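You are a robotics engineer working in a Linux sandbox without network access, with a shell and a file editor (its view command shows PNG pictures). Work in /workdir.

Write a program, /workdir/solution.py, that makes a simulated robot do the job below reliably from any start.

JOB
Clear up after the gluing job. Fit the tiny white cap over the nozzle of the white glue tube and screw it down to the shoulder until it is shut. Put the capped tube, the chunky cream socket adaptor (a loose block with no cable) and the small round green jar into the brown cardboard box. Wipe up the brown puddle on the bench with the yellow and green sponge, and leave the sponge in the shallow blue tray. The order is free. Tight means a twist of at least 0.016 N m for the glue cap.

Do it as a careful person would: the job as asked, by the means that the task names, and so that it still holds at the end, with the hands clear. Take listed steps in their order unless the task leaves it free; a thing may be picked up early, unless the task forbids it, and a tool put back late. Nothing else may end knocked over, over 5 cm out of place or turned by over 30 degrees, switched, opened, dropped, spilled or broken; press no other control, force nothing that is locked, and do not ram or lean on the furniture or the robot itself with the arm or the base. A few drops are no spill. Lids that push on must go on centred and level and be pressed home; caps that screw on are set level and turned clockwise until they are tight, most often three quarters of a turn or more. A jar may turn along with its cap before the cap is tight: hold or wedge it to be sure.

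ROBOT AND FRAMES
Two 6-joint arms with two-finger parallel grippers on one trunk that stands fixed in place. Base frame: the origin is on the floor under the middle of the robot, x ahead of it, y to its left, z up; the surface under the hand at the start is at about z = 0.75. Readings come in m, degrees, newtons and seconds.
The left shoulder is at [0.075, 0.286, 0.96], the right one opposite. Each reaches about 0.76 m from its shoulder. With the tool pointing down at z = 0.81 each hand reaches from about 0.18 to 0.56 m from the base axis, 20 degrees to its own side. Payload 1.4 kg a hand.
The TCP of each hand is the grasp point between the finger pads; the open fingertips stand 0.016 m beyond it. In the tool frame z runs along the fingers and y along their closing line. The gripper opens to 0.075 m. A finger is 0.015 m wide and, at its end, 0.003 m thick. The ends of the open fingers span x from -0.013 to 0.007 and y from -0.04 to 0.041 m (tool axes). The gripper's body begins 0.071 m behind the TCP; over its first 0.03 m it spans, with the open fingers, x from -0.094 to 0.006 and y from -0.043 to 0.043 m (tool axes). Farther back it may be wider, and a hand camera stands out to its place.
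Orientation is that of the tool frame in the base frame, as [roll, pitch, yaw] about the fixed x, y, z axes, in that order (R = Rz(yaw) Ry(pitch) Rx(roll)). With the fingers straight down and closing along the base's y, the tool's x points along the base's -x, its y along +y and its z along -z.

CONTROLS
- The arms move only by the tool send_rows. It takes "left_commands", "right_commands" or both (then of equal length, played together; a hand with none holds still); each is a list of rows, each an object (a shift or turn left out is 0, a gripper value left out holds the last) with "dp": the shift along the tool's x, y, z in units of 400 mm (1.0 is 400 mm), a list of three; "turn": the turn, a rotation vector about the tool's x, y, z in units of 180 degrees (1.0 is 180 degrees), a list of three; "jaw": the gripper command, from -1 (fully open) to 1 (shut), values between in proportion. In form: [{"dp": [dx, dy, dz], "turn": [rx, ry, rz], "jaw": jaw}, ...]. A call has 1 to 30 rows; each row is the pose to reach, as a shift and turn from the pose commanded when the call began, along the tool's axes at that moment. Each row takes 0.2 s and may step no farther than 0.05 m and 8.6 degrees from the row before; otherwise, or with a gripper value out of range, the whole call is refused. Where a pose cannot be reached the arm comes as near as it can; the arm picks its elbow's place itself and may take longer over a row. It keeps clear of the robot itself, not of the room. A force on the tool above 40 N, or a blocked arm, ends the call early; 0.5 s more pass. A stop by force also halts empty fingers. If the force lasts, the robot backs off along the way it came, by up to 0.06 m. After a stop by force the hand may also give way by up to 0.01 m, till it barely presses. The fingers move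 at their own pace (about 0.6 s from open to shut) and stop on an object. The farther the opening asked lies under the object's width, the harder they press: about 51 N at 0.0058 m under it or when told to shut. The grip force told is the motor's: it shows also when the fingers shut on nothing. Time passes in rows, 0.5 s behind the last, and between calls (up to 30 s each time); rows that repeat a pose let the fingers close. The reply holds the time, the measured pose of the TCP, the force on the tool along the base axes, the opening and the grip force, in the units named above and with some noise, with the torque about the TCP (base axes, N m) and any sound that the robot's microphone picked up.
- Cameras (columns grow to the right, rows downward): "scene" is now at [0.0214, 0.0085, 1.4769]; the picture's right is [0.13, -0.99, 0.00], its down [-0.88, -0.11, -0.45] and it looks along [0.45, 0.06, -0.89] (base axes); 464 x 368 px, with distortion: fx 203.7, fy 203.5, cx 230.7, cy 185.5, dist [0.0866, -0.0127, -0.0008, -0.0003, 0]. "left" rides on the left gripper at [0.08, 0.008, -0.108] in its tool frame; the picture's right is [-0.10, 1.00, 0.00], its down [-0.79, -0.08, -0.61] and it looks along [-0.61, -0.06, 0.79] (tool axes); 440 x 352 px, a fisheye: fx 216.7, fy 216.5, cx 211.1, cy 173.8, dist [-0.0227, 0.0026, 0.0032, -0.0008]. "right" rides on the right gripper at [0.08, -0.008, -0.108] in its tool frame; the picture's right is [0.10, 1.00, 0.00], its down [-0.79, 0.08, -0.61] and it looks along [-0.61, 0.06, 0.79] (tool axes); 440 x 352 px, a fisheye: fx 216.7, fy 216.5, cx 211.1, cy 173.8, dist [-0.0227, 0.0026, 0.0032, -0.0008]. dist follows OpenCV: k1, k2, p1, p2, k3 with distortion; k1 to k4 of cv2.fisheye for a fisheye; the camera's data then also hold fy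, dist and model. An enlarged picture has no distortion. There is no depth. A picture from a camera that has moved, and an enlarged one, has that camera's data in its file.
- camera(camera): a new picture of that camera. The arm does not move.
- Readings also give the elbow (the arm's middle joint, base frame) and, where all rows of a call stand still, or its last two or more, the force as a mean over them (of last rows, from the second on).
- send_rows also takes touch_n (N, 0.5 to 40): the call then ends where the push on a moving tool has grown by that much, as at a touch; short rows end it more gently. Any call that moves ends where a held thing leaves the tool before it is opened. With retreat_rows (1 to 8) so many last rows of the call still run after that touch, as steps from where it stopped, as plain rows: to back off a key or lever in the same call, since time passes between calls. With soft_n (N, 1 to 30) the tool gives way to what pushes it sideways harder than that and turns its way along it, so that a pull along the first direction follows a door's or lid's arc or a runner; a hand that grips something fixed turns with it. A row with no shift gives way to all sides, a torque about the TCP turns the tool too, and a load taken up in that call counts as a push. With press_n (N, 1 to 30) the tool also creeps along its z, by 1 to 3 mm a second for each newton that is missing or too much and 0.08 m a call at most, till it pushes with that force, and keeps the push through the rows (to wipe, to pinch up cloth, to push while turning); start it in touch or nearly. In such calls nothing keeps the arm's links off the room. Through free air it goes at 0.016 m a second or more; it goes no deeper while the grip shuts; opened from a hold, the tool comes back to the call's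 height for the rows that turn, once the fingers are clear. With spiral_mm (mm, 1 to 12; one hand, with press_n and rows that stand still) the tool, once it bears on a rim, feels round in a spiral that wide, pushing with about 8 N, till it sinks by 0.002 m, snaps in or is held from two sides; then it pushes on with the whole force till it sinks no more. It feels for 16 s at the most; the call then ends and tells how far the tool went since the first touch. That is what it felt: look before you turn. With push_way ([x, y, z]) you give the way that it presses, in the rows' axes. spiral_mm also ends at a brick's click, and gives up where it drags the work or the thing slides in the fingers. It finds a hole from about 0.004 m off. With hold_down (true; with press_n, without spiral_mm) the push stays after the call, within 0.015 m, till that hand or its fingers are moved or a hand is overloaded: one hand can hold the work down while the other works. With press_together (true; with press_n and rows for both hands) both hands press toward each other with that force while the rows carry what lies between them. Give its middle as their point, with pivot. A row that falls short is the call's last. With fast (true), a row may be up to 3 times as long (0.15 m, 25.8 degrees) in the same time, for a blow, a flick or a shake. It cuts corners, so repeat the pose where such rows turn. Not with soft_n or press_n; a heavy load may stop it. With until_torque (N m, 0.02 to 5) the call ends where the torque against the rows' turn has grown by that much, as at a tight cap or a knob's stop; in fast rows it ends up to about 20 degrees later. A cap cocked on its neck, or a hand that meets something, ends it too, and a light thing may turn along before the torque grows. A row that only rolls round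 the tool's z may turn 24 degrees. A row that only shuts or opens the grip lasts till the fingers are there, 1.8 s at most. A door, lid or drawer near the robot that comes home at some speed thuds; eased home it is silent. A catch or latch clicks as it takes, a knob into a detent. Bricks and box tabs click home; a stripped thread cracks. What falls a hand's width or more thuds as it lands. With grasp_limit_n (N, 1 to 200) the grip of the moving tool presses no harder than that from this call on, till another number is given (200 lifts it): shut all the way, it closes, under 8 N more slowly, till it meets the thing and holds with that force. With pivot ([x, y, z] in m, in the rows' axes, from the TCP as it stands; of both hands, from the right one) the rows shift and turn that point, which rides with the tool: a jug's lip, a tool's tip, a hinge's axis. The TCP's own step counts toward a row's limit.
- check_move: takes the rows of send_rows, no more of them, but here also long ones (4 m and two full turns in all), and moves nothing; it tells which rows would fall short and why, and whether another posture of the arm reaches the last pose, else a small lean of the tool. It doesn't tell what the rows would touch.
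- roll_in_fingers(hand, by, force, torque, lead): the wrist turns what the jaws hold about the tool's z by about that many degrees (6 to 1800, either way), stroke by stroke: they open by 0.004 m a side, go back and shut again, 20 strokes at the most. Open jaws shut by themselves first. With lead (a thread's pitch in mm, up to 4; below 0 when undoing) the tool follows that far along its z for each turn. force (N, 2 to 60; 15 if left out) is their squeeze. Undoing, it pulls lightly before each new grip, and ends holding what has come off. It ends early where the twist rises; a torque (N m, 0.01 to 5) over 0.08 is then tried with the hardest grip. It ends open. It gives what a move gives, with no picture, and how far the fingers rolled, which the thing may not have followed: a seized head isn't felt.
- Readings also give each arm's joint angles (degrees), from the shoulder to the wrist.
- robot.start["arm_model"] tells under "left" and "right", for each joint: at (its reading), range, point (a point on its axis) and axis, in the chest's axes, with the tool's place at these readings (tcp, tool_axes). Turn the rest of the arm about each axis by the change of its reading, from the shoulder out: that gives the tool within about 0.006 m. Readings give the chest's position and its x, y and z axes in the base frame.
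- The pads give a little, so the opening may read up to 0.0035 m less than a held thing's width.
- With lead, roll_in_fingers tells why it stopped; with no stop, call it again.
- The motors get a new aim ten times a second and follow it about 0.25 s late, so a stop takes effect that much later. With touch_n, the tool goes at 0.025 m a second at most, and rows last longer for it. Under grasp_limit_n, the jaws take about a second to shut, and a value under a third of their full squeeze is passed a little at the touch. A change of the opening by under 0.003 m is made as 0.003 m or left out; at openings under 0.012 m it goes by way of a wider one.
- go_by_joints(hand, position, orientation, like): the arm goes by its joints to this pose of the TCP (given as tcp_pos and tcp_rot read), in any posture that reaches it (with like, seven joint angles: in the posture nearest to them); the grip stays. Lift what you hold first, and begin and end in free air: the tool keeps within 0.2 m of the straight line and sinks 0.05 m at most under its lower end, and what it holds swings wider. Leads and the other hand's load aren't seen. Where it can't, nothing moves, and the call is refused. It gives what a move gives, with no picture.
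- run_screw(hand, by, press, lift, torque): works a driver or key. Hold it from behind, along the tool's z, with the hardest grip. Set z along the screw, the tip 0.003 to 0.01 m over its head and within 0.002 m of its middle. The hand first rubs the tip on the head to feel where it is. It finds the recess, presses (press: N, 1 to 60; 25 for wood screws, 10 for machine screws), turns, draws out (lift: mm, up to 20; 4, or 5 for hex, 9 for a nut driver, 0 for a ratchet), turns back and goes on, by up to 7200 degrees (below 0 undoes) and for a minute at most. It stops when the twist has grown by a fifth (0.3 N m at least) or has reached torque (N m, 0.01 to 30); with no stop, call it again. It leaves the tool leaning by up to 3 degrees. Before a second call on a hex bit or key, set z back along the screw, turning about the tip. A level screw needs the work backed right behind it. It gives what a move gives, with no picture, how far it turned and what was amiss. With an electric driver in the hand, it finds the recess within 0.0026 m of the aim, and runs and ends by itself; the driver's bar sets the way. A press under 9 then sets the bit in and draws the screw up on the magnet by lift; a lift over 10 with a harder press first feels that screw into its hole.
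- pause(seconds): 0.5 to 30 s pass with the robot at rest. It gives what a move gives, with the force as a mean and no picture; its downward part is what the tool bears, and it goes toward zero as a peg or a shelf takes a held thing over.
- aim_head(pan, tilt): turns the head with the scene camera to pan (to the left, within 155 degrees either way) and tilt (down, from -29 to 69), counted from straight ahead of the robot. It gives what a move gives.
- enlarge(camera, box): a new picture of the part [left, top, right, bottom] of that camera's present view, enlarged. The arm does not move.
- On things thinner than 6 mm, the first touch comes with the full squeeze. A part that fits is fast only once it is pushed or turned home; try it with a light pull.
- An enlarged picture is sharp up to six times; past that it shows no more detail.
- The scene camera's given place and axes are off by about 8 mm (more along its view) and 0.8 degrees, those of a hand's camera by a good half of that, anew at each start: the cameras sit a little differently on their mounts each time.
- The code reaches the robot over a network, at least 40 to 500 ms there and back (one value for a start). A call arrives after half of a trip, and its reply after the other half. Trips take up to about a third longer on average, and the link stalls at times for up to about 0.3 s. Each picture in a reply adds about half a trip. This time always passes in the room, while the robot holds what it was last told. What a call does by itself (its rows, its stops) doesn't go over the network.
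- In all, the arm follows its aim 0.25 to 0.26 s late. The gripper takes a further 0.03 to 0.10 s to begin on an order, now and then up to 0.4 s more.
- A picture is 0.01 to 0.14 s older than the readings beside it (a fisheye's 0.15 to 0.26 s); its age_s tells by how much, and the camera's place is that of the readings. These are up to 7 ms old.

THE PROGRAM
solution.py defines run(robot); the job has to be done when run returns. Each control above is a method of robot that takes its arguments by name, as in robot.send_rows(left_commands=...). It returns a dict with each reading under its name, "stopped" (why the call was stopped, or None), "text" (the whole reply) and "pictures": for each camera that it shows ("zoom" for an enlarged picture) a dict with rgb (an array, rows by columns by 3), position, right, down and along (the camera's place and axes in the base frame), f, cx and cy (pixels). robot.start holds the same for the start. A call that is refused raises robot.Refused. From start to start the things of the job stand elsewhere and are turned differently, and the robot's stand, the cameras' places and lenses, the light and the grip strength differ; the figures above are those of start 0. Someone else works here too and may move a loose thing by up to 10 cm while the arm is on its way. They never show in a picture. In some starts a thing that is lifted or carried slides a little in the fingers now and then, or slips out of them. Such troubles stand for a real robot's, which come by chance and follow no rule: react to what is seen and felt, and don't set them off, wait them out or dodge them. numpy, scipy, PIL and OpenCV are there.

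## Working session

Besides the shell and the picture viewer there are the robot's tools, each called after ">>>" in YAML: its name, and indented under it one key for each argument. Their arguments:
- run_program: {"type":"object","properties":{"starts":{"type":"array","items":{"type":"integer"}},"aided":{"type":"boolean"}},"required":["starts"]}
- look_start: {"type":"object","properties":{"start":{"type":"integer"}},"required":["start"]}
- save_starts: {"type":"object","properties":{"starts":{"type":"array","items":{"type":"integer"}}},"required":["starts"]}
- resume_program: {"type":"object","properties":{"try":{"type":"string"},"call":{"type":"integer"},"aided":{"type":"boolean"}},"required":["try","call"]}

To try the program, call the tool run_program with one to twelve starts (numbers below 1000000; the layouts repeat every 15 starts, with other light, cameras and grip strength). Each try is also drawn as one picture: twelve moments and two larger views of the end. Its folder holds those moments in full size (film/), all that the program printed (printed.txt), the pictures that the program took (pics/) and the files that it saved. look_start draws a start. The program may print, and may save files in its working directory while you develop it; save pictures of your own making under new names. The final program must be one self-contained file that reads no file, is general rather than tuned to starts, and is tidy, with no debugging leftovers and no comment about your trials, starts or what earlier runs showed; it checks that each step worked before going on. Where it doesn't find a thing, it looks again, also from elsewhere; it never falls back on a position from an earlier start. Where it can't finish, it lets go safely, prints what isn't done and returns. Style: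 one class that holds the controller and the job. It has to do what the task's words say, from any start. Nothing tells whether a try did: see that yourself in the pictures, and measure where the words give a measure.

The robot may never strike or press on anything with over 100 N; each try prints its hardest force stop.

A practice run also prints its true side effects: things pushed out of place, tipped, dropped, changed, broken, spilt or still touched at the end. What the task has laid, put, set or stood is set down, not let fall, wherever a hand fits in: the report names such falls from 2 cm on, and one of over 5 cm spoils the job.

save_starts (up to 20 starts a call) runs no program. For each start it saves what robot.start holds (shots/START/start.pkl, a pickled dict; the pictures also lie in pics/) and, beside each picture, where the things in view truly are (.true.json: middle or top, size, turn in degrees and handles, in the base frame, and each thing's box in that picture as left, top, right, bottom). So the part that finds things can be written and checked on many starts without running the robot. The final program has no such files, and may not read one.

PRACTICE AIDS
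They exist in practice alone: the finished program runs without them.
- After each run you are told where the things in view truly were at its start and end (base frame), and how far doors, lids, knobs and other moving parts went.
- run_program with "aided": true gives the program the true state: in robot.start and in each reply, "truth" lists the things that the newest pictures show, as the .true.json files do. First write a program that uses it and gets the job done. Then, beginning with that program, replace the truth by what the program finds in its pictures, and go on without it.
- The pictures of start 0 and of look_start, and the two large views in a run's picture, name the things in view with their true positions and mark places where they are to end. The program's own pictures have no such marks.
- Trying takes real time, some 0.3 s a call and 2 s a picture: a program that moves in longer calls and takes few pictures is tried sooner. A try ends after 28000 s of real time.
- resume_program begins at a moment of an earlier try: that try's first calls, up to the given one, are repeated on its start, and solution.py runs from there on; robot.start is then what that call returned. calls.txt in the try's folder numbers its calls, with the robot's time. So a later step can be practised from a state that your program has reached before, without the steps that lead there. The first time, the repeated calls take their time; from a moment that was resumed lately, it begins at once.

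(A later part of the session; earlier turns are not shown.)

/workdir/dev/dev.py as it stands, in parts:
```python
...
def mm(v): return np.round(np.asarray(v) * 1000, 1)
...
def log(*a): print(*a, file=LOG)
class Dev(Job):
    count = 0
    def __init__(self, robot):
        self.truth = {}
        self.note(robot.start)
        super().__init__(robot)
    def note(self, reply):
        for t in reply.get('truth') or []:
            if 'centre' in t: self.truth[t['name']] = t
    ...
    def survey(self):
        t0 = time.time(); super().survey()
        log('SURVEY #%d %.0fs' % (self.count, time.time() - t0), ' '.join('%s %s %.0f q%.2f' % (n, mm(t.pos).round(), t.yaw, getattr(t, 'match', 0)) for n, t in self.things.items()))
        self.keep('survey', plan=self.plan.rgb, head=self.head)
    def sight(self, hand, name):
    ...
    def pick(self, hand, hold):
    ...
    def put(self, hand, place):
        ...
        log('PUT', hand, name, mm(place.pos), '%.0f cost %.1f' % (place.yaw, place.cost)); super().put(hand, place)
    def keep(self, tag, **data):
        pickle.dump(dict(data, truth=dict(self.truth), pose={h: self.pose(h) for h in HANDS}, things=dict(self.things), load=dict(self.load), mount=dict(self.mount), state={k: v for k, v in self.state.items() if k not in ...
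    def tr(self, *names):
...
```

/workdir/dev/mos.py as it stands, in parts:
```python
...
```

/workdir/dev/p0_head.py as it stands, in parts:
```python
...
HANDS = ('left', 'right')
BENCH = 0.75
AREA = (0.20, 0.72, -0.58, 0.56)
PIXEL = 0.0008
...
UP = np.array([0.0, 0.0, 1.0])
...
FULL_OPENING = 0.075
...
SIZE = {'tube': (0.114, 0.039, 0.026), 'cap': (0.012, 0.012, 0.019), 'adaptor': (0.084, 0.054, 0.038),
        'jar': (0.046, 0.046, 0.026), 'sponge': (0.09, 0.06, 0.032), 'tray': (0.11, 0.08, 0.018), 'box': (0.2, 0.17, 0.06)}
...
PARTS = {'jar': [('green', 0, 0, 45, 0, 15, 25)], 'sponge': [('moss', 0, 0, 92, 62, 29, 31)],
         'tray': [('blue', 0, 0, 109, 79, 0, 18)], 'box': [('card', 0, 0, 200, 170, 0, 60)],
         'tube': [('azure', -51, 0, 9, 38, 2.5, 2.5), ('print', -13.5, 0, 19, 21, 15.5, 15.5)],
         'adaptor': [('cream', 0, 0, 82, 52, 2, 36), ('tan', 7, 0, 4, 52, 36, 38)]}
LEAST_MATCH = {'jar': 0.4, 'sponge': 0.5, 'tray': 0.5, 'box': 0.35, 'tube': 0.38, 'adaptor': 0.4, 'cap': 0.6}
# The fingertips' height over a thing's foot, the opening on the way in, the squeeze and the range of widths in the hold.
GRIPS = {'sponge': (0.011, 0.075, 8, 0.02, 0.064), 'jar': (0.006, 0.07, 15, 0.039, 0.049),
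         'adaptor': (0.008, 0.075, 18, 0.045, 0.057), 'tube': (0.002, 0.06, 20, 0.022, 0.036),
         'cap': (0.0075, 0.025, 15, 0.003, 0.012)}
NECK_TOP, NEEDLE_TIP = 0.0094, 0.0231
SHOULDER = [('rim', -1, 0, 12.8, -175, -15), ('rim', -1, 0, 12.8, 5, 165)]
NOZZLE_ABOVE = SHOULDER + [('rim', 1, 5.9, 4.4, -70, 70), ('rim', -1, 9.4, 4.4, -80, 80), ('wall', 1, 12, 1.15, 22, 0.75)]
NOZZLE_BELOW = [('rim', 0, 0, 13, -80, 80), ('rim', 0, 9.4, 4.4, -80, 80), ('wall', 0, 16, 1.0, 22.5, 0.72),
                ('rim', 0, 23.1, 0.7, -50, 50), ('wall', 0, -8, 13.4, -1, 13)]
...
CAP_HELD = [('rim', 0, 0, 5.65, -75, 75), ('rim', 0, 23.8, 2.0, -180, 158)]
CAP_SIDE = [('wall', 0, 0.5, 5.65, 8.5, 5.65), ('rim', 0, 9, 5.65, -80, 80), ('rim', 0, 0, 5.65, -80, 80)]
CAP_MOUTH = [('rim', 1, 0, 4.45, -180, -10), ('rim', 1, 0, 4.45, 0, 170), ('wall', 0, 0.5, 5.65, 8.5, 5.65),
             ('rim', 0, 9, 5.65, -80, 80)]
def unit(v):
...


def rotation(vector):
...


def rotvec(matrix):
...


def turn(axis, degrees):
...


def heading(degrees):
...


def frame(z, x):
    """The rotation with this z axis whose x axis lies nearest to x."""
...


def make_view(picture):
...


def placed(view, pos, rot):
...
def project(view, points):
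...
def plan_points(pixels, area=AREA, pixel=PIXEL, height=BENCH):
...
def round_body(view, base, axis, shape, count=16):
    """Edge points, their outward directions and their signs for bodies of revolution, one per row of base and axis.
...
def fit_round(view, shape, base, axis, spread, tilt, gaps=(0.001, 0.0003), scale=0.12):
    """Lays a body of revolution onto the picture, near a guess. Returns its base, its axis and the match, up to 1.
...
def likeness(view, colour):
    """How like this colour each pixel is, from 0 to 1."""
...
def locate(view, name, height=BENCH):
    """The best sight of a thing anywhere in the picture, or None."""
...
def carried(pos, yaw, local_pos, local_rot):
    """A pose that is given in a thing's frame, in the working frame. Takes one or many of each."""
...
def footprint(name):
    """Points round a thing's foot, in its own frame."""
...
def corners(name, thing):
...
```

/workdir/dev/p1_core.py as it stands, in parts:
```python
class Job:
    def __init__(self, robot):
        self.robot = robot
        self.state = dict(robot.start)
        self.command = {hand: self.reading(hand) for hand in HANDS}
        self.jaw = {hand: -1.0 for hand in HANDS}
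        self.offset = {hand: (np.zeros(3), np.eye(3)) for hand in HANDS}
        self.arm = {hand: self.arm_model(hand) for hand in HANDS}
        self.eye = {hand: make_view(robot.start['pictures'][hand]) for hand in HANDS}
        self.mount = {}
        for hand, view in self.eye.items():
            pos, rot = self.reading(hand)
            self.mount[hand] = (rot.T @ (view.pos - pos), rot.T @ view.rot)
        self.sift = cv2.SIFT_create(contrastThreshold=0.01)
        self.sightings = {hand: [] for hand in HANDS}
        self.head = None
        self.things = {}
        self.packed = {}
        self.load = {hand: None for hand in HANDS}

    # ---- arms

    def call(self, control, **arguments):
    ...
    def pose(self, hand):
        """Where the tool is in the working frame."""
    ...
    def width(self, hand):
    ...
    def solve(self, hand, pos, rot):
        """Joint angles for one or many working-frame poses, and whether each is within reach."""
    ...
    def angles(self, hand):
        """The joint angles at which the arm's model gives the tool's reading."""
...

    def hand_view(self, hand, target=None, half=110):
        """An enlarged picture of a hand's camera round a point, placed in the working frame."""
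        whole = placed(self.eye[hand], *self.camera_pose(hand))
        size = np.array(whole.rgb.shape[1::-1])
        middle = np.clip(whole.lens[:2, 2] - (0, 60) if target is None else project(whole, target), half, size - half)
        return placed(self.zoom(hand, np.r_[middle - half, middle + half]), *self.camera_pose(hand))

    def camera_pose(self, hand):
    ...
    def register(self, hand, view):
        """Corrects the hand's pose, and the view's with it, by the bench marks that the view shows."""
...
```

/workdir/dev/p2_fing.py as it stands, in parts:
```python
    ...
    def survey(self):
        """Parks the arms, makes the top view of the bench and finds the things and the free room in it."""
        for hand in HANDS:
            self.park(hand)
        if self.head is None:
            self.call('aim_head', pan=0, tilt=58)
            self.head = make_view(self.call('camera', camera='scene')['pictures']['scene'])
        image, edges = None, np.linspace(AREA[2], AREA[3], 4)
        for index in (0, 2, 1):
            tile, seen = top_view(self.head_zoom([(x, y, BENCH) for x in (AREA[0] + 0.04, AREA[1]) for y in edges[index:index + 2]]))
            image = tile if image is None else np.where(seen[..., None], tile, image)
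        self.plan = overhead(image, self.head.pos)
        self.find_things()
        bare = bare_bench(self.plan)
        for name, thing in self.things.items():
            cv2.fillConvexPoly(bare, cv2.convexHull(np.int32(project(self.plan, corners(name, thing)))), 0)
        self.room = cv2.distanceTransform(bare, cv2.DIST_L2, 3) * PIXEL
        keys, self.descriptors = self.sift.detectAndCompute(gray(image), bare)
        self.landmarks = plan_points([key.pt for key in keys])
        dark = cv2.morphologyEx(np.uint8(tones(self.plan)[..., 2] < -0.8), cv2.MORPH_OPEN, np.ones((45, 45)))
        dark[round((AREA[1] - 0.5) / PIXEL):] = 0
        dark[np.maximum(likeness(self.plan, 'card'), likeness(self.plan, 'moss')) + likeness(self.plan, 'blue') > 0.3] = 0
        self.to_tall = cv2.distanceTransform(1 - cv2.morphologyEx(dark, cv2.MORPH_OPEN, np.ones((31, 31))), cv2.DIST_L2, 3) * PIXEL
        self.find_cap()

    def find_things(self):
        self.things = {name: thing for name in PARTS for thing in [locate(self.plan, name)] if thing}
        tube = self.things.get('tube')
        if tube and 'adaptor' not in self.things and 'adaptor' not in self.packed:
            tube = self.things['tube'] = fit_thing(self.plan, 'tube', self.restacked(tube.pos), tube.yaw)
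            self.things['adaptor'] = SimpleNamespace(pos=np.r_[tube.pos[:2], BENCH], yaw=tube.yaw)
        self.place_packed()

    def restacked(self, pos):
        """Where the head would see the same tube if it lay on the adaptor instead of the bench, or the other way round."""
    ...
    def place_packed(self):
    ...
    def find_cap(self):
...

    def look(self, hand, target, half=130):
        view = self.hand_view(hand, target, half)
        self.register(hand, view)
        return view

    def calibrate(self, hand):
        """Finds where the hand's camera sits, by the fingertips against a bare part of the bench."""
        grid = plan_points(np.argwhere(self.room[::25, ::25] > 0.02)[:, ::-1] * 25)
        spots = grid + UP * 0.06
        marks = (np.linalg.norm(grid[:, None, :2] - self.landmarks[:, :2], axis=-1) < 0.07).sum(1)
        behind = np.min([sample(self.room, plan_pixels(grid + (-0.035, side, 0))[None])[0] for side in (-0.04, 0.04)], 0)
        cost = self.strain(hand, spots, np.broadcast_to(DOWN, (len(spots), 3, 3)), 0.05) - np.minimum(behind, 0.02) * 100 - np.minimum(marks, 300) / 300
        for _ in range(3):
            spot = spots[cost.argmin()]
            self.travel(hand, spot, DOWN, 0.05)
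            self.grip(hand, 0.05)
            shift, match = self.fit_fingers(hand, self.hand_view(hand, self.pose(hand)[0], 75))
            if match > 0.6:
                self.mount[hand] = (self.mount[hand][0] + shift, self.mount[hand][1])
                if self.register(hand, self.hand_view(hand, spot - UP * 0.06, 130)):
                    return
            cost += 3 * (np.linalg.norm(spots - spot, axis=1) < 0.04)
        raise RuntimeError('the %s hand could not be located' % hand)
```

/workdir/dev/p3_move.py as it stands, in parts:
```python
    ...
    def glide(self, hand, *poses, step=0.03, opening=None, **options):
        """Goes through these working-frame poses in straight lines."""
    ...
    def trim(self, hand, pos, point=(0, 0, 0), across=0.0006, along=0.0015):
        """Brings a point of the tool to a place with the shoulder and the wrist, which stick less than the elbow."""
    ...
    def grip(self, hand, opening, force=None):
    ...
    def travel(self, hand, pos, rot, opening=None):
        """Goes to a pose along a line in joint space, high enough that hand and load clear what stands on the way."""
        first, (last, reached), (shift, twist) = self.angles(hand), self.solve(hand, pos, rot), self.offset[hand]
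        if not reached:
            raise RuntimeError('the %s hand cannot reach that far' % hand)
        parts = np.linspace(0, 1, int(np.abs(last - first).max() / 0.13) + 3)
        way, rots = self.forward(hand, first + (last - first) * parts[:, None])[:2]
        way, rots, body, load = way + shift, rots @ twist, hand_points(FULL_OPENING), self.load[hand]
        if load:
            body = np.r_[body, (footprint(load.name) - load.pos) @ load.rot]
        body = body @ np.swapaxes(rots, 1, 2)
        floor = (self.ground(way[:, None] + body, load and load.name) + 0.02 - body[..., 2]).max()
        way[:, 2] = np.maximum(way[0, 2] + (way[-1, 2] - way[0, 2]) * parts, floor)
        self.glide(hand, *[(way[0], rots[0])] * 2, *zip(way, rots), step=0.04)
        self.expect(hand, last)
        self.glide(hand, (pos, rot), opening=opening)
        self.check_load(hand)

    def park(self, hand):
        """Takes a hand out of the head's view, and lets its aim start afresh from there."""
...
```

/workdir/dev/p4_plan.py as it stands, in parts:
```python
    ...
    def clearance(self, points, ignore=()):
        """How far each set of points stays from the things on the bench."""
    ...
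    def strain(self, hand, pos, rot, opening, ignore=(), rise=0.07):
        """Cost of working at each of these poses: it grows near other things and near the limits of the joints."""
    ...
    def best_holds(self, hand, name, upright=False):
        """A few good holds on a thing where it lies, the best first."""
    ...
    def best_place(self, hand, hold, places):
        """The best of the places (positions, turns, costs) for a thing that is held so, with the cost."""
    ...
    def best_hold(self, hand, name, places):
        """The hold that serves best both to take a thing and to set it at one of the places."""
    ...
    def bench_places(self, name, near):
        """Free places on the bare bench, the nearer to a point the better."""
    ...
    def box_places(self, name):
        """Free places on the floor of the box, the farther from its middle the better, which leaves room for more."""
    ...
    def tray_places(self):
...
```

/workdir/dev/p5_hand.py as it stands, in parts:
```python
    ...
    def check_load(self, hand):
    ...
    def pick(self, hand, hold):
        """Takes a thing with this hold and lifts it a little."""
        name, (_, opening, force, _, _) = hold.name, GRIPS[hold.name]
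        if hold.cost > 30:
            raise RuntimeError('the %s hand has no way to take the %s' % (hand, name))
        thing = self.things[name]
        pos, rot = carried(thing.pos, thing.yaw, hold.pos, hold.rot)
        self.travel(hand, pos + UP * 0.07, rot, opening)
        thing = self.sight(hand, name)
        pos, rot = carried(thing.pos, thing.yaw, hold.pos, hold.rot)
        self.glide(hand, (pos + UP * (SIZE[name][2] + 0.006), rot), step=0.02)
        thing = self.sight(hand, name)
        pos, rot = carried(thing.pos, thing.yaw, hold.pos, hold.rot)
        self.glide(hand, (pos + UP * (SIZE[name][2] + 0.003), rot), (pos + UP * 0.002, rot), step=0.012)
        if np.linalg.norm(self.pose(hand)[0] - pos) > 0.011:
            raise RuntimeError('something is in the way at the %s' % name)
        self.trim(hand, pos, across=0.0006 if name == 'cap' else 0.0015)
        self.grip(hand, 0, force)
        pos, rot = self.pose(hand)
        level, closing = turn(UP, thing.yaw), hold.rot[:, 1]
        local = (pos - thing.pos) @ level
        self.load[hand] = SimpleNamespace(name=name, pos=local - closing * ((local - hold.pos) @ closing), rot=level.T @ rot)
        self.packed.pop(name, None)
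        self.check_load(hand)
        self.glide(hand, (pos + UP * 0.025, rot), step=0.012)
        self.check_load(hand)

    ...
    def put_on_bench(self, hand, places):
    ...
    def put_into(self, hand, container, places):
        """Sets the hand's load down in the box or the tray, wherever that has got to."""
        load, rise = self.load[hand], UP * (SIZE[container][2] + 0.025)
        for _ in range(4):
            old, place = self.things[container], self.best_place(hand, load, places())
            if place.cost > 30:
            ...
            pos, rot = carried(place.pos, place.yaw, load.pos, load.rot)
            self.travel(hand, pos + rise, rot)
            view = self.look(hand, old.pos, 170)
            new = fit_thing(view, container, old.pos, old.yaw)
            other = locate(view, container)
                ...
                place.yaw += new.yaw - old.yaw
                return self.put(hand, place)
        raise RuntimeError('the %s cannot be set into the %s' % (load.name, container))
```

```bash
cd /workdir/runs/019_start0; cut -c1-220 log.txt; ls pics | tr '\n' ' '; cd /workdir/dev; python3 mos.py 5 0.7 $(ls ../runs/019_start0/pics/*zoom.png | tail -n +4)
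```

```text
#1 3s send l 11 at [219.1 471.4 999.2] F [-0.7, -1.3, 0.1] w 0.075 0.1  
#2 4s go_b l 0 at [219.  471.4 999.5] F [0.8, 0.2, 0.5] w 0.075 0.1  
#3 6s send r 9 at [ 218.5 -500.3  995.9] F [-2.8, 5.2, -3.3] w 0.075 0.0  
#4 7s go_b r 0 at [ 218.8 -500.8  996. ] F [-0.8, 0.0, -0.5] w 0.075 0.1  
SURVEY #9 9s jar [518.  64. 750.] 54 q0.89 sponge [ 398. -341.  750.] 44 q0.94 tray [ 517. -295.  750.] 90 q0.82 box [430. 372. 750.] 37 q0.75 tube [496. -69. 788.] 270 q0.86 adaptor [496. -69. 750.] 270 q0.00 cap [ 496.
#10 19s send r 21 at [ 478.3 -198.   818.8] F [-9.1, -2.6, -0.6] w 0.075 0.1  
#11 20s send r 1 at [ 479.9 -199.3  812.6] F [0.9, 1.5, 1.8] w 0.0499 0.0  
#12 21s send r 3 at [ 479.8 -199.4  812.5] F [1.5, 1.0, 1.0] w 0.0499 0.1  
  fingers right [-1.8  3.   2.9] 0.7
  reg right 153 [-1.6 -4.  -0.8] change [-1.6 -4.  -0.8] [ 2.1  1.3 -3.5]
PICK right sponge cost 0.0 z [ 0.  0. -1.] x [-1.  0.  0.]
#15 26s send r 12 at [ 399.  -340.2  848.8] F [5.0, -0.2, -0.2] w 0.0499 0.1  
#16 26s send r 1 at [ 399.2 -340.5  848.2] F [6.7, 0.4, -0.7] w 0.075 0.1  
  reg right 295 [-1.  -0.8 -0.1] change [ 0.   1.8 -0.2] [-0.2 -0.1 -0.1]
  sight sponge [-0.1 -0.8  0. ] -0.3 q0.95
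#18 28s send r 2 at [ 397.8 -340.9  814.7] F [2.5, -0.1, 1.3] w 0.075 0.0  
  reg right 263 [-1.   0.   0.4] change [0.  0.8 0.5] [ 0.  -0.1 -0.1]
  sight sponge [-0. -0.  0.] -0.1 q0.90
#20 30s send r 4 at [ 396.1 -340.3  778.6] F [-3.3, 0.6, 1.0] w 0.075 0.0  
#21 31s send r 1 at [ 399.2 -340.3  777.8] F [0.6, -0.7, 2.3] w 0.075 0.1  
#22 32s send r 1 at [ 396.8 -341.   778.4] F [-0.8, 0.0, 0.5] w 0.075 0.1  
#23 35s send r 3 at [ 396.4 -341.6  778.8] F [1.8, -0.5, -1.0] w 0.052 4.6  {'grasp_limit_n': 8}
#24 36s send r 3 at [ 396.1 -341.9  803.8] F [1.2, -0.5, -3.6] w 0.049 4.8  
  truth sponge [0.402, -0.339, 0.789] yaw None tilt None None
checkpoint 24
#25 39s send r 11 at [ 387.6 -281.8  809.3] F [-1.3, -0.9, -1.4] w 0.049 5.0  
#26 40s send r 1 at [ 387.7 -280.8  808.6] F [-5.0, 0.8, 1.2] w 0.049 5.1  
#28 42s send r 6 at [ 385.4 -200.7  797.9] F [-4.1, -1.7, -0.5] w 0.049 5.0  
#29 43s send r 1 at [ 385.5 -201.7  797.8] F [-4.4, -0.4, 0.9] w 0.049 5.2  
  reg right 155 [-0.1 -5.7 -0.4] change [ 1.9 -1.9  0.2] [ 0.3 -0.3  0. ]
#31 45s send r 3 at [ 387.6 -201.6  780. ] F [0.3, -0.8, 2.4] w 0.049 5.0  
#32 48s send r 12 at [385.7 -65.4 780.8] F [-3.1, -3.4, 1.8] w 0.049 5.6  
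  reg right 187 [  2.  -10.4  -1.5] change [ 2.  -4.7 -1.1] [ 0.4 -0.5  0.2]
  truth sponge [0.392, -0.067, 0.767] yaw None tilt None None
#34 50s send r 2 at [387.  -62.9 806.1] F [-0.1, 0.4, -2.8] w 0.049 4.9  
#35 53s send r 13 at [ 387.9 -282.6  837.5] F [5.3, 0.6, -0.4] w 0.049 5.0  
#36 54s send r 2 at [ 387.6 -282.3  809.5] F [0.1, 1.0, 0.9] w 0.049 4.7  
#38 57s send r 6 at [ 386.7 -201.4  799.8] F [-4.5, -0.7, 1.4] w 0.049 5.2  
#39 58s send r 1 at [ 387.2 -201.3  799. ] F [-4.2, -1.9, 1.0] w 0.049 4.5  
  reg right 162 [ 0.1 -7.4 -0.4] change [ 0.5 -1.6  0.1] [ 0.  -0.1  0.3]
#41 60s send r 3 at [ 386.5 -201.9  779.4] F [-1.0, -0.5, 2.8] w 0.049 5.4  
#42 63s send r 12 at [386.8 -67.4 780.3] F [-4.8, -4.7, 2.1] w 0.049 5.3  
  reg right 182 [  1.7 -10.4  -1.3] change [ 1.6 -3.  -0.8] [ 0.5 -0.5  0. ]
  truth sponge [0.392, -0.067, 0.767] yaw None tilt None None
#44 64s send r 2 at [385.5 -61.8 807.3] F [1.0, 0.0, -3.5] w 0.049 5.2  
#45 67s send r 9 at [ 390.3 -282.8  837.5] F [6.3, 0.3, -0.3] w 0.049 4.1  
#46 68s send r 2 at [ 387.6 -281.   808.7] F [4.7, 0.8, 0.8] w 0.049 4.9  
#48 70s send r 6 at [ 386.  -199.6  798.3] F [-5.6, -2.4, -0.3] w 0.049 5.3  
#49 72s send r 1 at [ 386.6 -201.6  797.9] F [-0.5, 1.1, -0.2] w 0.049 5.1  
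  reg right 157 [-0.3 -5.9 -0.2] change [-0.2  0.6  0.2] [ 0.  -0.4 -0. ]
#51 74s send r 4 at [ 386.8 -201.6  778.6] F [-1.8, 1.3, 5.3] w 0.049 5.9  
#52 77s send r 12 at [384.7 -71.  779.1] F [-7.0, -5.8, 3.5] w 0.049 5.7  
  reg right 190 [  2.  -10.8  -1.3] change [ 2.3 -5.  -1.1] [ 0.5 -0.2  0.2]
  truth sponge [0.391, -0.074, 0.766] yaw None tilt None None
#54 78s send r 2 at [387.  -63.3 808.1] F [5.3, 2.9, -1.9] w 0.049 4.9  
#55 82s send r 13 at [ 387.3 -283.4  836.4] F [1.5, -0.1, -1.4] w 0.049 4.7  
#56 83s send r 1 at [ 387.3 -282.7  807.4] F [-1.1, 0.2, 1.5] w 0.049 5.1  
#58 87s send r 16 at [ 516.5 -296.4  823.3] F [-2.9, -0.9, 0.0] w 0.049 4.4  
#59 88s send r 1 at [ 515.9 -295.5  822.1] F [9.0, 1.9, -0.5] w 0.049 4.9  
  reg right 150 [-3.3  1.9 -0.7] change [-4.9  3.5 -0.5] [ 0.2  0.2 -0.2]
000_left.json 000_left.png 000_right.json 000_right.png 000_scene.json 000_scene.png 007_scene.json 007_scene.png 008_zoom.json 008_zoom.png 009_zoom.json 009_zoom.png 010_zoom.json 010_zoom.png 015_zoom.json 015_zoom.png 016_zoom.json 016_zoom.png 020_zoom.json 020_zoom.png 022_zoom.json 022_zoom.png 032_zoom.json 032_zoom.png 036_zoom.json 036_zoom.png 040_zoom.json 040_zoom.png 045_zoom.json 045_zoom.png 048_zoom.json 048_zoom.png 052_zoom.json 052_zoom.png 057_zoom.json 057_zoom.png 060_zoom.json 060_zoom.png 064_zoom.json 064_zoom.png 069_zoom.json 069_zoom.png 073_zoom.json 073_zoom.png 
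```

View /tmp/a.png

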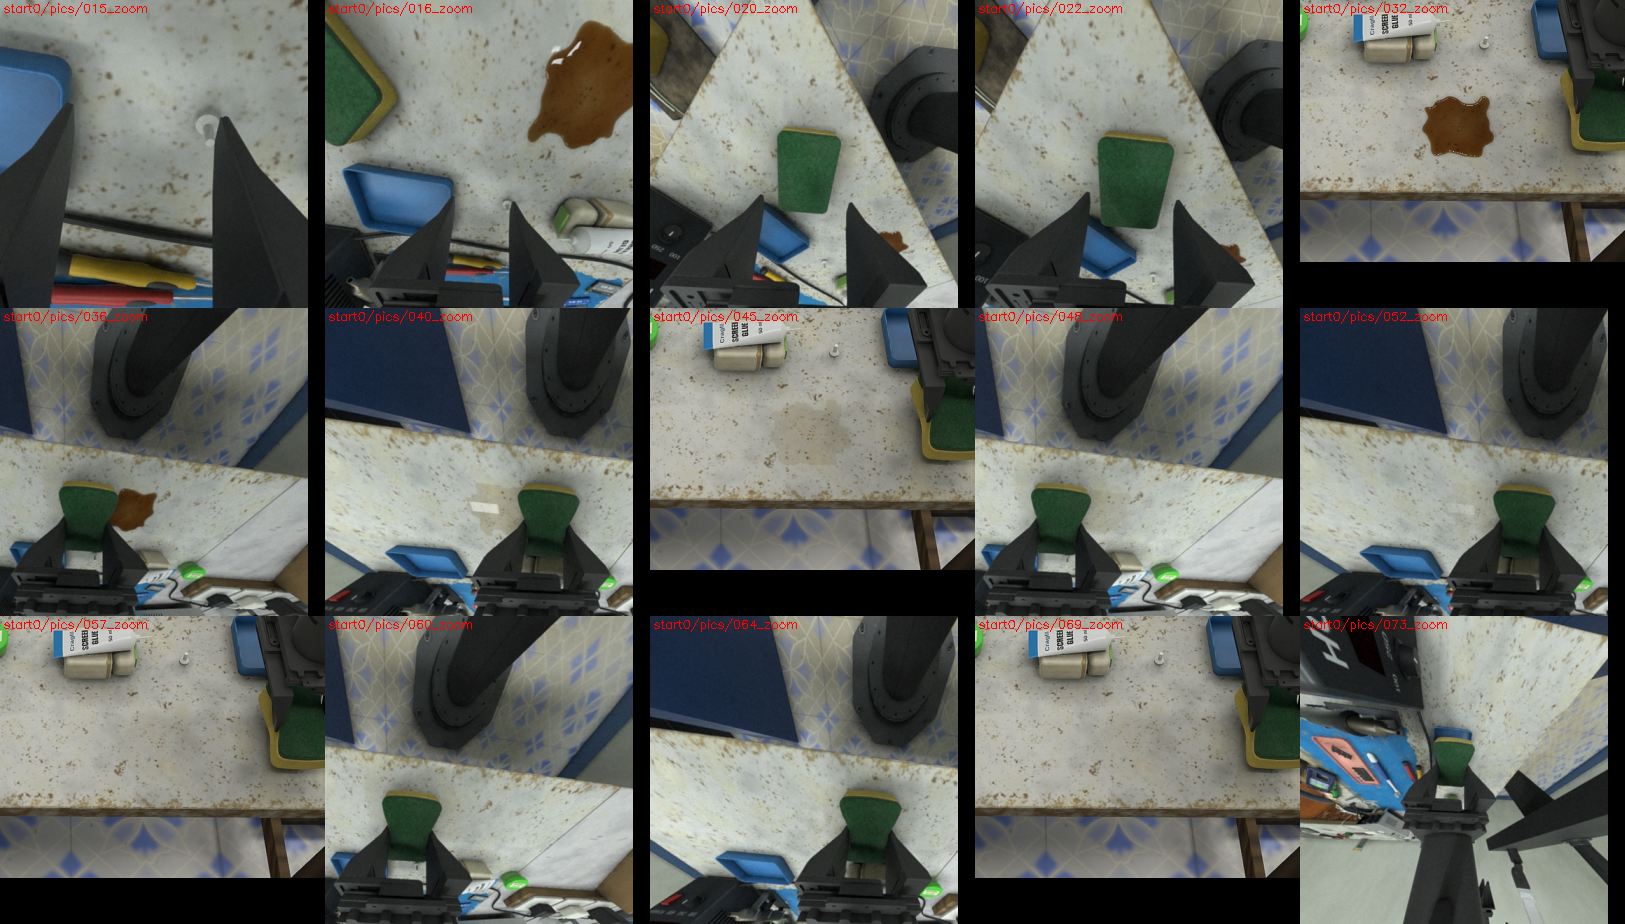

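```bash
cd /workdir/dev; python3 - <<'E'
s = open('p2_fing.py').read()
s = s.replace("grid + (-0.035, side, 0)", "grid + (0.035, side, 0)").replace("for side in (-0.04, 0.04)], 0)", "for side in (-0.04, 0.04)], 0)")
s = s.replace('''        self.find_cap()

''', '''        self.find_cap()
        self.find_puddle(bare)

''')
s = s.replace('''    def look(self, hand, target, half=130):
        view = self.hand_view(hand, target, half)
''', '''    def find_puddle(self, bare):
        """Notes the points of the brown patches that lie on the bench and are wider than its stains."""
        wet = np.uint8(likeness(self.plan, 'brown') > 0.5)
        for name, thing in self.things.items():
            cv2.fillConvexPoly(wet, cv2.convexHull(np.int32(project(self.plan, corners(name, thing)))), 0)
        labels, count = ndimage.label(cv2.morphologyEx(wet, cv2.MORPH_OPEN, np.ones((7, 7))))
        self.puddle = np.zeros((0, 3))
        for label in range(1, count + 1):
            patch = np.uint8(labels == label)
            border = cv2.dilate(patch, np.ones((25, 25))) > cv2.dilate(patch, np.ones((13, 13)))
            if bare[border].mean() > 0.6:
                self.puddle = np.r_[self.puddle, plan_points(np.argwhere(patch)[:, ::-1])]

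    def look(self, hand, target=None):
        """A picture of the hand's camera, whole or enlarged round a point, by which the hand's pose is corrected."""
        if target is None:
            view = placed(make_view(self.call('camera', camera=hand)['pictures'][hand]), *self.camera_pose(hand))
        else:
            view = self.hand_view(hand, target, 130)
''')
s = s.replace("self.register(hand, self.hand_view(hand, spot - UP * 0.06, 130))", "self.register(hand, self.hand_view(hand, spot - UP * 0.06, 130))")
s = s.replace('''        self.place_packed()

    def restacked''', '''        for name in CARGO:
            self.note_packing(name)
        self.place_packed()

    def inside(self, name, container):
        """Whether a thing lies within the walls of the box or the tray."""
        if name not in self.things or container not in self.things:
            return False
        thing, around = self.things[name], self.things[container]
        points = (thing.pos + footprint(name) @ turn(UP, thing.yaw).T - around.pos) @ turn(UP, around.yaw)
        return bool((np.abs(points) < np.array(SIZE[container]) / 2 + 0.002)[:, :2].all())

    def note_packing(self, name):
        thing, box = self.things.get(name), self.things.get('box')
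        if self.inside(name, 'box'):
            self.packed[name] = (thing.pos - box.pos) @ turn(UP, box.yaw), thing.yaw - box.yaw
        elif thing and box and getattr(thing, 'match', 0) > LEAST_MATCH[name] + 0.15:
            self.packed.pop(name, None)

    def restacked''')
s = s.replace('''        self.things = {name: thing for name in PARTS for thing in [locate(self.plan, name)] if thing}
''', '''        old, self.things = self.things, {name: thing for name in PARTS for thing in [locate(self.plan, name)] if thing}
        if 'box' in old and 'box' in self.things:
            self.things['box'].yaw -= 180 * round((self.things['box'].yaw - old['box'].yaw) / 180)
''')
open('p2_fing.py', 'w').write(s)

s = open('p0_head.py').read()
s = s.replace("BENCH = 0.75\n", "CARGO = ('tube', 'adaptor', 'jar')\nBENCH = 0.75\n")
s = s.replace("'tray': 0.5,", "'tray': 0.4,")
open('p0_head.py', 'w').write(s)

s = open('p1_core.py').read()
s = s.replace('''    def hand_view(self, hand, target=None, half=110):''', '''    def hand_view(self, hand, target, half):''').replace("whole.lens[:2, 2] - (0, 60) if target is None else project(whole, target)", "project(whole, target)")
s = s.replace('''        self.packed = {}
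''', '''        self.packed = {}
        self.tight = False
        self.turned = 0.0
''')
open('p1_core.py', 'w').write(s)

s = open('p3_move.py').read()
s = s.replace('''        first, (last, reached), (shift, twist) = self.angles(hand), self.solve(hand, pos, rot), self.offset[hand]
        if not reached:
            raise RuntimeError('the %s hand cannot reach that far' % hand)
''', '''        first, last, (shift, twist) = self.angles(hand), self.solve(hand, pos, rot)[0], self.offset[hand]
''')
open('p3_move.py', 'w').write(s)

s = open('p5_hand.py').read()
s = s.replace('''            self.travel(hand, pos + rise, rot)
            view = self.look(hand, old.pos, 170)
''', '''            self.travel(hand, np.r_[(old.pos - 0.055 * rot[:, 0])[:2], pos[2]] + rise, rot)
            view = self.look(hand)
''').replace("UP * (SIZE[container][2] + 0.025)", "UP * (0.085 if container == 'box' else 0.06)")
s = s.replace("                return self.put(hand, place)\n", "                return self.put(hand, place)\n")
s += '''
    def holds_for(self, hand, name, places, upright=False):
        """The hand's hold on a thing, or None if the thing first had to be brought within its reach."""
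        hold = self.best_holds(hand, name, True)[0] if upright else self.best_hold(hand, name, places)
        if hold.cost < 2.5:
            return hold
        pos, yaw, cost = self.bench_places(name, np.r_[self.things[name].pos[:2], BENCH])
        taking = [self.strain(hand, *carried(pos, yaw, *local), GRIPS[name][1], (name,))
                  for local in list(zip(*self.holds(name, True)[:2]))[:2]]
        cost = cost + 2 * np.min(taking, 0)
        best = np.argsort(cost)[:250]
        places = pos[best], yaw[best], cost[best]
        helper, first = min(((helper, self.best_hold(helper, name, places)) for helper in HANDS), key=lambda pair: pair[1].cost)
        if hold.cost < min(first.cost, 10):
            return hold
        self.pick(helper, first)
        self.put_on_bench(helper, places)
        return None

    def pack(self, name):
        """Puts a thing into the box."""
        if not self.load['left']:
            pos, yaw, cost = self.box_places(name)
            hold = self.holds_for('left', name, (pos, yaw, cost - cost.min()))
            if hold is None:
                return
            self.pick('left', hold)
        self.put_into('left', 'box', lambda: self.box_places(name))
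        self.note_packing(name)
'''
open('p5_hand.py', 'w').write(s)
E
cat > p6_wipe.py <<'E'

    # ---- wiping

    def strokes(self, hold):
        """The sponge's turn and the corners of a loop along which it covers the puddle, with the cost."""
        yaws = np.arange(0, 360, 15.0)
        level = turn(UP, yaws)
        local = self.puddle @ level
        low, high = local.min(1), local.max(1)
        reach = np.maximum((high - low) / 2 - (0.032, 0.0, 0.0), (0.005, 0.03, 0.0))
        loop = ((low + high)[:, None] / 2 + reach[:, None] * [(-1, -1, 0), (-1, 1, 0), (1, 1, 0), (1, -1, 0)]) @ np.swapaxes(level, 1, 2)
        points = loop[:, :, None] + (footprint('sponge') @ np.swapaxes(level, 1, 2))[:, None] + UP * 0.008
        cost = self.strain('right', *carried(loop, np.repeat(yaws[:, None], 4, 1), hold.pos, hold.rot), 0.05, ('sponge',), 0.03)
        cost = (cost + (np.maximum(0.03 - self.clearance(points, ('sponge',)), 0) / 0.012) ** 3).max(1)
        return yaws[cost.argmin()], loop[cost.argmin()], cost.min()

    def wipe(self):
        holds = self.best_holds('right', 'sponge')
        hold = min(holds, key=lambda hold: hold.cost + self.strokes(hold)[2] + self.best_place('right', hold, self.tray_places()).cost)
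        if self.strokes(hold)[2] > 15:
            raise RuntimeError('there is no room to wipe')
        self.pick('right', hold)
        load = self.load['right']
        yaw, loop, _ = self.strokes(load)
        way, rot = carried(loop, yaw, load.pos, load.rot)
        self.travel('right', way[0] + UP * 0.02, rot)
        self.look('right', loop.mean(0))
        self.glide('right', (way[0] - UP * 0.004, rot), step=0.008)
        self.glide('right', *[(pos - UP * 0.005, rot) for pos in [*way[1:], way[0]] * 4], step=0.016)
        self.glide('right', (way[0] + UP * 0.025, rot), step=0.012)
        self.check_load('right')
        self.put_sponge_away()

    def put_sponge_away(self):
        if not self.load['right']:
            self.pick('right', self.best_hold('right', 'sponge', self.tray_places()))
        self.put_into('right', 'tray', self.tray_places)
E
cat > p7_cap.py <<'E'

    # ---- capping

    def in_tool(self, hand, base, axis):
        pos, rot = self.pose(hand)
        return (base - pos) @ rot, axis @ rot

    def from_tool(self, hand, base, axis):
        pos, rot = self.pose(hand)
        return pos + rot @ base, rot @ axis

    def fit_held(self, view, shape, base, axis, across, depth, tilt, gaps, least):
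        """Fits a round body whose place is known so well across the line of sight and along it."""
        spread = (frame(base - view.pos, view.rot[:, 0]) * (across, across, depth)).T
        base, axis, match = fit_round(view, shape, base, axis, spread, tilt, gaps)
        if match < least:
            raise RuntimeError('the tube or its cap is not seen where it should be')
        return base, axis

    def present_tube(self):
        """Holds the tube nozzle up where the right hand can work on it, and finds how it sits in the fingers."""
        load = self.load['left']
        spots = STATION + np.array([(x, y, 0) for x in (0, -0.03, 0.03) for y in (0, -0.03, 0.03)])
        rots = np.array([turn(np.cross(UP, out), 12) @ frame(out, -UP) for out in (spots - self.arm['left'].points[0]) * (1, 1, 0)])
        tail = spots[:, None] + (footprint('tube') - load.pos) @ load.rot @ np.swapaxes(rots, 1, 2)
        cost = self.strain('left', spots, rots, 0.04, ('tube',), 0) + (np.maximum(0.03 - self.clearance(tail, ('tube',)), 0) / 0.01) ** 3
        best = (cost + 20 * np.linalg.norm(spots - STATION, axis=1)).argmin()
        self.travel('left', spots[best], rots[best])
        self.nozzle = (TUBE_RIM - load.pos) @ load.rot, TUBE_AXIS @ load.rot
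        base, axis = self.from_tool('left', *self.nozzle)
        view = self.hand_view('left', base + axis * 0.01, 45)
        base, axis = self.fit_held(view, NOZZLE_BELOW, base, axis, 0.003, 0.001, 5, (0.0015, 0.0007, 0.0003), 0.2)
        self.nozzle = self.in_tool('left', base, axis)
        self.link = np.zeros(3), np.zeros(3)

    def sight_nozzle(self, stage):
        """Where the neck's top and axis are for the right hand, by both hands' cameras, and the cap's axis."""
        free = stage < 3
        base, axis = self.from_tool('left', *self.nozzle)
        mouth, cap_axis = self.from_tool('right', *self.cap)
        above, below = self.hand_view('right', mouth, 37 if stage else 55), self.hand_view('left', base + axis * 0.018, 37)
        base, axis = self.fit_held(below, NOZZLE_BELOW if free else NOZZLE_BELOW[:2] + NOZZLE_BELOW[4:], base, axis,
                                   0.002, 0.001, 3 if free else 1, (0.001, 0.0005, 0.0003), 0.2)
        self.nozzle = self.in_tool('left', base, axis)
        if stage == 0:
            self.link = self.fit_held(above, SHOULDER, base, axis, 0.009, 0.009, 0, (0.002, 0.0007), 0.3)[0] - base, np.zeros(3)
        seen, seen_axis = self.fit_held(above, NOZZLE_ABOVE if free else SHOULDER, base + self.link[0], unit(axis + self.link[1]),
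                                        0.002, 0.002, 5 if free else 0, (0.0008, 0.0003), 0.3)
        self.link = seen - base, seen_axis - axis
        if free:
            mouth, cap_axis = self.fit_held(above, CAP_HELD, mouth, cap_axis, 0.0006, 0.0002, (0.4, 1.5), (0.0005, 0.0003), 0.1)
            self.cap = self.in_tool('right', mouth, cap_axis)
        gap = mouth - seen - seen_axis * NECK_TOP
        if stage:
            neck = base + axis * NECK_TOP
            other = self.fit_held(below, CAP_MOUTH, neck + gap, unit(cap_axis - self.link[1]), 0.002, 0.0005, 1, (0.001, 0.0003), 0.2)[0]
            weights = [(frame(point - view.pos, UP) / (1, 1, 20)).T for view, point in ((above, mouth), (below, other))]
            gap = np.linalg.lstsq(np.concatenate(weights), np.r_[weights[0] @ gap, weights[1] @ (other - neck)], rcond=None)[0]
        return mouth - gap, seen_axis, cap_axis

    def seat_cap(self):
        """Brings the cap over the nozzle and lowers it onto the neck in steps, looking before each."""
        load = self.load['right']
        self.cap = (UP * -CAP_SUNK * 0 - load.pos) @ load.rot, UP @ load.rot
        pos, rot = self.pose('right')
        over = self.from_tool('left', *self.nozzle)[0] + UP * 0.052
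        self.glide('right', (np.r_[pos[:2], over[2]], rot))
        self.travel('right', over, frame(-UP, heading(-120)))
        self.look('right', over - UP * 0.15)
        for stage, height in enumerate((0.021, 0.017, 0.009, 0.003, 0.001, -0.002)):
            neck, axis, cap_axis = self.sight_nozzle(stage)
            rot, lean = self.pose('right')[1], np.cross(cap_axis, axis)
            rot = rotation(lean) @ rot if np.linalg.norm(lean) > 0.02 else rot
            self.glide('right', (neck + axis * height - rot @ self.cap[0], rot), step=0.01)
            self.trim('right', neck + axis * height, self.cap[0], 0.0004)
            for hand in HANDS:
                self.check_load(hand)
        self.load['right'], self.turned = None, 0.0
        del self.things['cap']

    def roll(self, point, degrees, sink=0.0, **options):
        """Turns the right tool clockwise about a line along its z through this point."""
        (pos, rot), parts = self.pose('right'), np.linspace(0, 1, int(abs(degrees) / 7.5) + 2)[1:]
        rots = rot @ turn(UP, degrees * parts)
        return self.glide('right', *zip(pos + rot @ point + np.outer(parts, rot[:, 2]) * sink - rots @ point, rots), **options)

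    def screw_cap(self):
        """Turns the cap, stroke by stroke, until the twist has stopped two strokes in a row."""
        start, stops = self.pose('right')[1] @ turn(UP, -25), 0
        point = np.r_[self.cap[0][:2], RIM_IN_HAND]
        for stroke in range(14):
            before = self.pose('right')[1]
            stopped = self.roll(point, 75 if stroke else 50, 0.0005, until_torque=TIGHT_TWIST)
            self.turned += np.degrees(rotvec(before.T @ self.pose('right')[1])[2])
            stops = stops + 1 if stopped and self.width('right') > 0.004 else 0
            self.check_load('left')
            self.grip('right', 0.018)
            if stops == 2:
                return
            self.roll(point, np.degrees(rotvec(self.pose('right')[1].T @ start)[2]))
            base, axis = self.from_tool('left', *self.nozzle)
            view = self.hand_view('right', base + self.link[0] + axis * 0.01, 37)
            rim = self.fit_held(view, SHOULDER, base + self.link[0], unit(axis + self.link[1]), 0.002, 0.002, 0, (0.0008, 0.0003, 0.00015), 0.3)[0]
            self.link = rim - base, self.link[1]
            self.trim('right', rim, point, along=0.001)
            self.grip('right', 0, 25)
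            if self.width('right') < 0.003:
                raise RuntimeError('the cap is not on the nozzle')
        raise RuntimeError('the cap does not get tight')

    def cap_height(self):
        """How far the cap's mouth stands over the tube's rim, by the left camera."""
        base, axis = self.from_tool('left', *self.nozzle)
        view = self.hand_view('left', base + axis * 0.012, 37)
        base, axis = self.fit_held(view, NOZZLE_BELOW[:1] + NOZZLE_BELOW[4:], base, axis, 0.001, 0.0001, 0.5, (0.001, 0.0003), 0.2)
        spread = frame(axis, view.rot[:, 0]).T * [[0.0007], [0.00001], [0.002]]
        mouth, _, match = fit_round(view, CAP_SIDE, base + axis * 0.007, axis, spread, 0.5, (0.0006, 0.0002))
        return (mouth - base) @ axis, match

    def close_tube(self):
        tube = self.holds_for('left', 'tube', None, upright=True)
        cap = tube and self.holds_for('right', 'cap', None, upright=True)
        if not cap:
            return
        self.pick('left', tube)
        self.present_tube()
        self.pick('right', cap)
        self.seat_cap()
        self.screw_cap()
        pos, rot = self.pose('right')
        self.glide('right', (pos - rot[:, 2] * 0.04, rot), step=0.015)
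        self.cap_height()
        self.tight = True
        self.park('right')
        self.pack('tube')
E
sed -i 's/(UP \* -CAP_SUNK \* 0 - load.pos)/(-UP * CAP_SUNK - load.pos)/' p7_cap.py
cat > p8_run.py <<'E'

    # ---- the job

    def chores(self):
        """What is still to do, in order: its wording, the things that it needs and the step that does it."""
        chores = [(len(self.puddle), 'wipe up the puddle', ('sponge', 'tray'), self.wipe),
                  (not self.inside('sponge', 'tray'), 'leave the sponge in the tray', ('sponge', 'tray'), self.put_sponge_away),
                  (not self.tight, 'cap the tube', ('tube', 'cap'), self.close_tube)]
        chores += [(name not in self.packed, 'put the %s into the box' % name, (name, 'box'), lambda name=name: self.pack(name))
                   for name in CARGO]
        return [chore[1:] for chore in chores if chore[0]]

    def let_go(self):
        """Sets down what the hands still hold, and lifts them clear."""
        for hand in reversed(HANDS):
            load = self.load[hand]
            try:
                if load and self.width(hand) > GRIPS[load.name][3] / 2:
                    self.put_on_bench(hand, self.bench_places(load.name, self.things[load.name].pos))
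            except (RuntimeError, self.robot.Refused) as trouble:
                print('Setback:', trouble)
            self.load[hand] = None
            self.grip(hand, min(self.width(hand) + 0.012, FULL_OPENING))
            pos, rot = self.pose(hand)
            self.glide(hand, (np.r_[pos[:2], min(pos[2] + 0.06, 1.0)], rot), step=0.015)
            self.park(hand)

    def run(self):
        setbacks = {}
        for _ in range(40):
            wording = None
            try:
                self.survey()
                todo = [chore for chore in self.chores() if setbacks.get(chore[0], 0) < 4]
                if not todo:
                    break
                wording, needs, step = todo[0]
                for name in needs:
                    if name not in self.things:
                        raise RuntimeError('the %s is not found' % name)
                step()
            except (RuntimeError, self.robot.Refused) as trouble:
                print('Setback:', trouble)
                setbacks[wording] = setbacks.get(wording, 0) + 1
                self.let_go()
        for wording, _, _ in self.chores():
            print('Not done:', wording)
E
python3 - <<'E'
s = open('/workdir/dev/p0_head.py').read()
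s = s.replace("NECK_TOP, NEEDLE_TIP = 0.0094, 0.0231\n", '''STATION = np.array([0.38, -0.13, 0.855])
TUBE_RIM, TUBE_AXIS = np.array([0.03, 0.0, 0.013]), np.array([0.99, 0.0, 0.14])
NECK_TOP = 0.0094
CAP_SUNK = 0.0048
RIM_IN_HAND = 0.0345
TIGHT_TWIST = 0.035
''')
open('/workdir/dev/p0_head.py', 'w').write(s)
s = open('/workdir/dev/p5_hand.py').read()
s = s.replace('''        thing = self.things[name]
        pos, rot = carried(thing.pos, thing.yaw, hold.pos, hold.rot)
        self.travel(hand, pos + UP * 0.07, rot, opening)''', '''        if not self.sightings[hand]:
            self.calibrate(hand)
        thing = self.things[name]
        pos, rot = carried(thing.pos, thing.yaw, hold.pos, hold.rot)
        self.travel(hand, pos + UP * 0.07, rot, opening)''')
open('/workdir/dev/p5_hand.py', 'w').write(s)
s = open('/workdir/dev/dev.py').read()
s = s.replace('''    def keep(self''', '''    def fit_held(self, view, shape, base, axis, across, depth, tilt, gaps, least):
        spread = (frame(base - view.pos, view.rot[:, 0]) * (across, across, depth)).T
        b, a, q = fit_round(view, shape, base, axis, spread, tilt, gaps)
        names = {k: v for k, v in globals().items() if k.startswith(('SHOULDER', 'NOZZLE', 'CAP_'))}
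        tag = next((k for k, v in names.items() if v is shape), 'BODY')
        log('   fit %s q%.2f' % (tag, q), mm(b - base), '%.1f deg' % np.degrees(np.linalg.norm(a - axis)))
        im = vars(view).setdefault('drawn', view.rgb.copy()); num = vars(view).setdefault('num', '%03d%s' % (self.count, tag[:3]))
        p, o, sg = round_body(view, b[None], a[None], shape)
        for u, g in zip(project(view, p[0]), sg): cv2.circle(im, tuple(np.int32(np.round(u))), 1, {1: (255, 0, 0), -1: (0, 0, 255), 0: (0, 200, 0)}[g], -1)
        cv2.imwrite('m%s.png' % num, im[..., ::-1])
        pickle.dump(dict(view=SimpleNamespace(**{k: v for k, v in vars(view).items() if k != 'drawn'}), args=(shape, base, axis, across, depth, tilt, gaps), out=(b, a, q)), open('f%03d_%s.pkl' % (self.count, tag), 'wb'))
        if q < least: raise RuntimeError('the tube or its cap is not seen where it should be')
        return b, a
    def sight_nozzle(self, stage):
        neck, axis, cap_axis = super().sight_nozzle(stage); gap = self.from_tool('right', *self.cap)[0] - neck
        log('  STAGE', stage, 'h %.1f' % (gap @ axis * 1000), 'lat', mm(gap - axis * (gap @ axis)), 'tilt', np.degrees(np.cross(cap_axis, axis)).round(1), 'cap', mm(self.cap[0]), 'nozzle', mm(self.nozzle[0]), self.nozzle[1].round(2), 'link', mm(self.link[0])); self.tr('cap', 'tube')
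        return neck, axis, cap_axis
    def roll(self, point, degrees, sink=0.0, **o):
        r = super().roll(point, degrees, sink, **o)
        if o: log('  STROKE', r, 'before %.0f' % self.turned); self.tr('cap', 'tube')
        return r
    def cap_height(self):
        r = super().cap_height(); log('  CAP HEIGHT', mm(r[0]), round(r[1], 2), 'turned %.0f' % self.turned); print('cap height', mm(r[0]), 'turned %.0f' % self.turned); return r
    def let_go(self):
        import traceback; log('SETBACK', traceback.format_exc()[-600:]); self.setbacks = getattr(self, 'setbacks', 0) + 1
        if self.setbacks > MAX_SETBACKS: raise SystemExit(0)
        super().let_go()
    def keep(self''', 1)
s = s.replace("class Dev(Job):", "MAX_SETBACKS = 2\nclass Dev(Job):")
s = s.replace("for n, t in self.things.items()))\n", "for n, t in self.things.items()), 'wet', len(self.puddle), 'packed', list(self.packed))\n")
open('/workdir/dev/dev.py', 'w').write(s)
E
cat > e13.py <<'E'
def run(robot):
    Dev(robot).run()
E
./mk.sh e13.py; grep -n "CAP_STANDING\|CAP_HELD" p0_head.py
```

```text
57:CAP_STANDING = [('rim', -1, 4.2, 5.65, -140, 140), ('rim', -1, 19, 2.0, -180, 158), ('rim', 1, 7.1, 2.5, -80, 80),
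59:CAP_HELD = [('rim', 0, 0, 5.65, -75, 75), ('rim', 0, 23.8, 2.0, -180, 158)]
```

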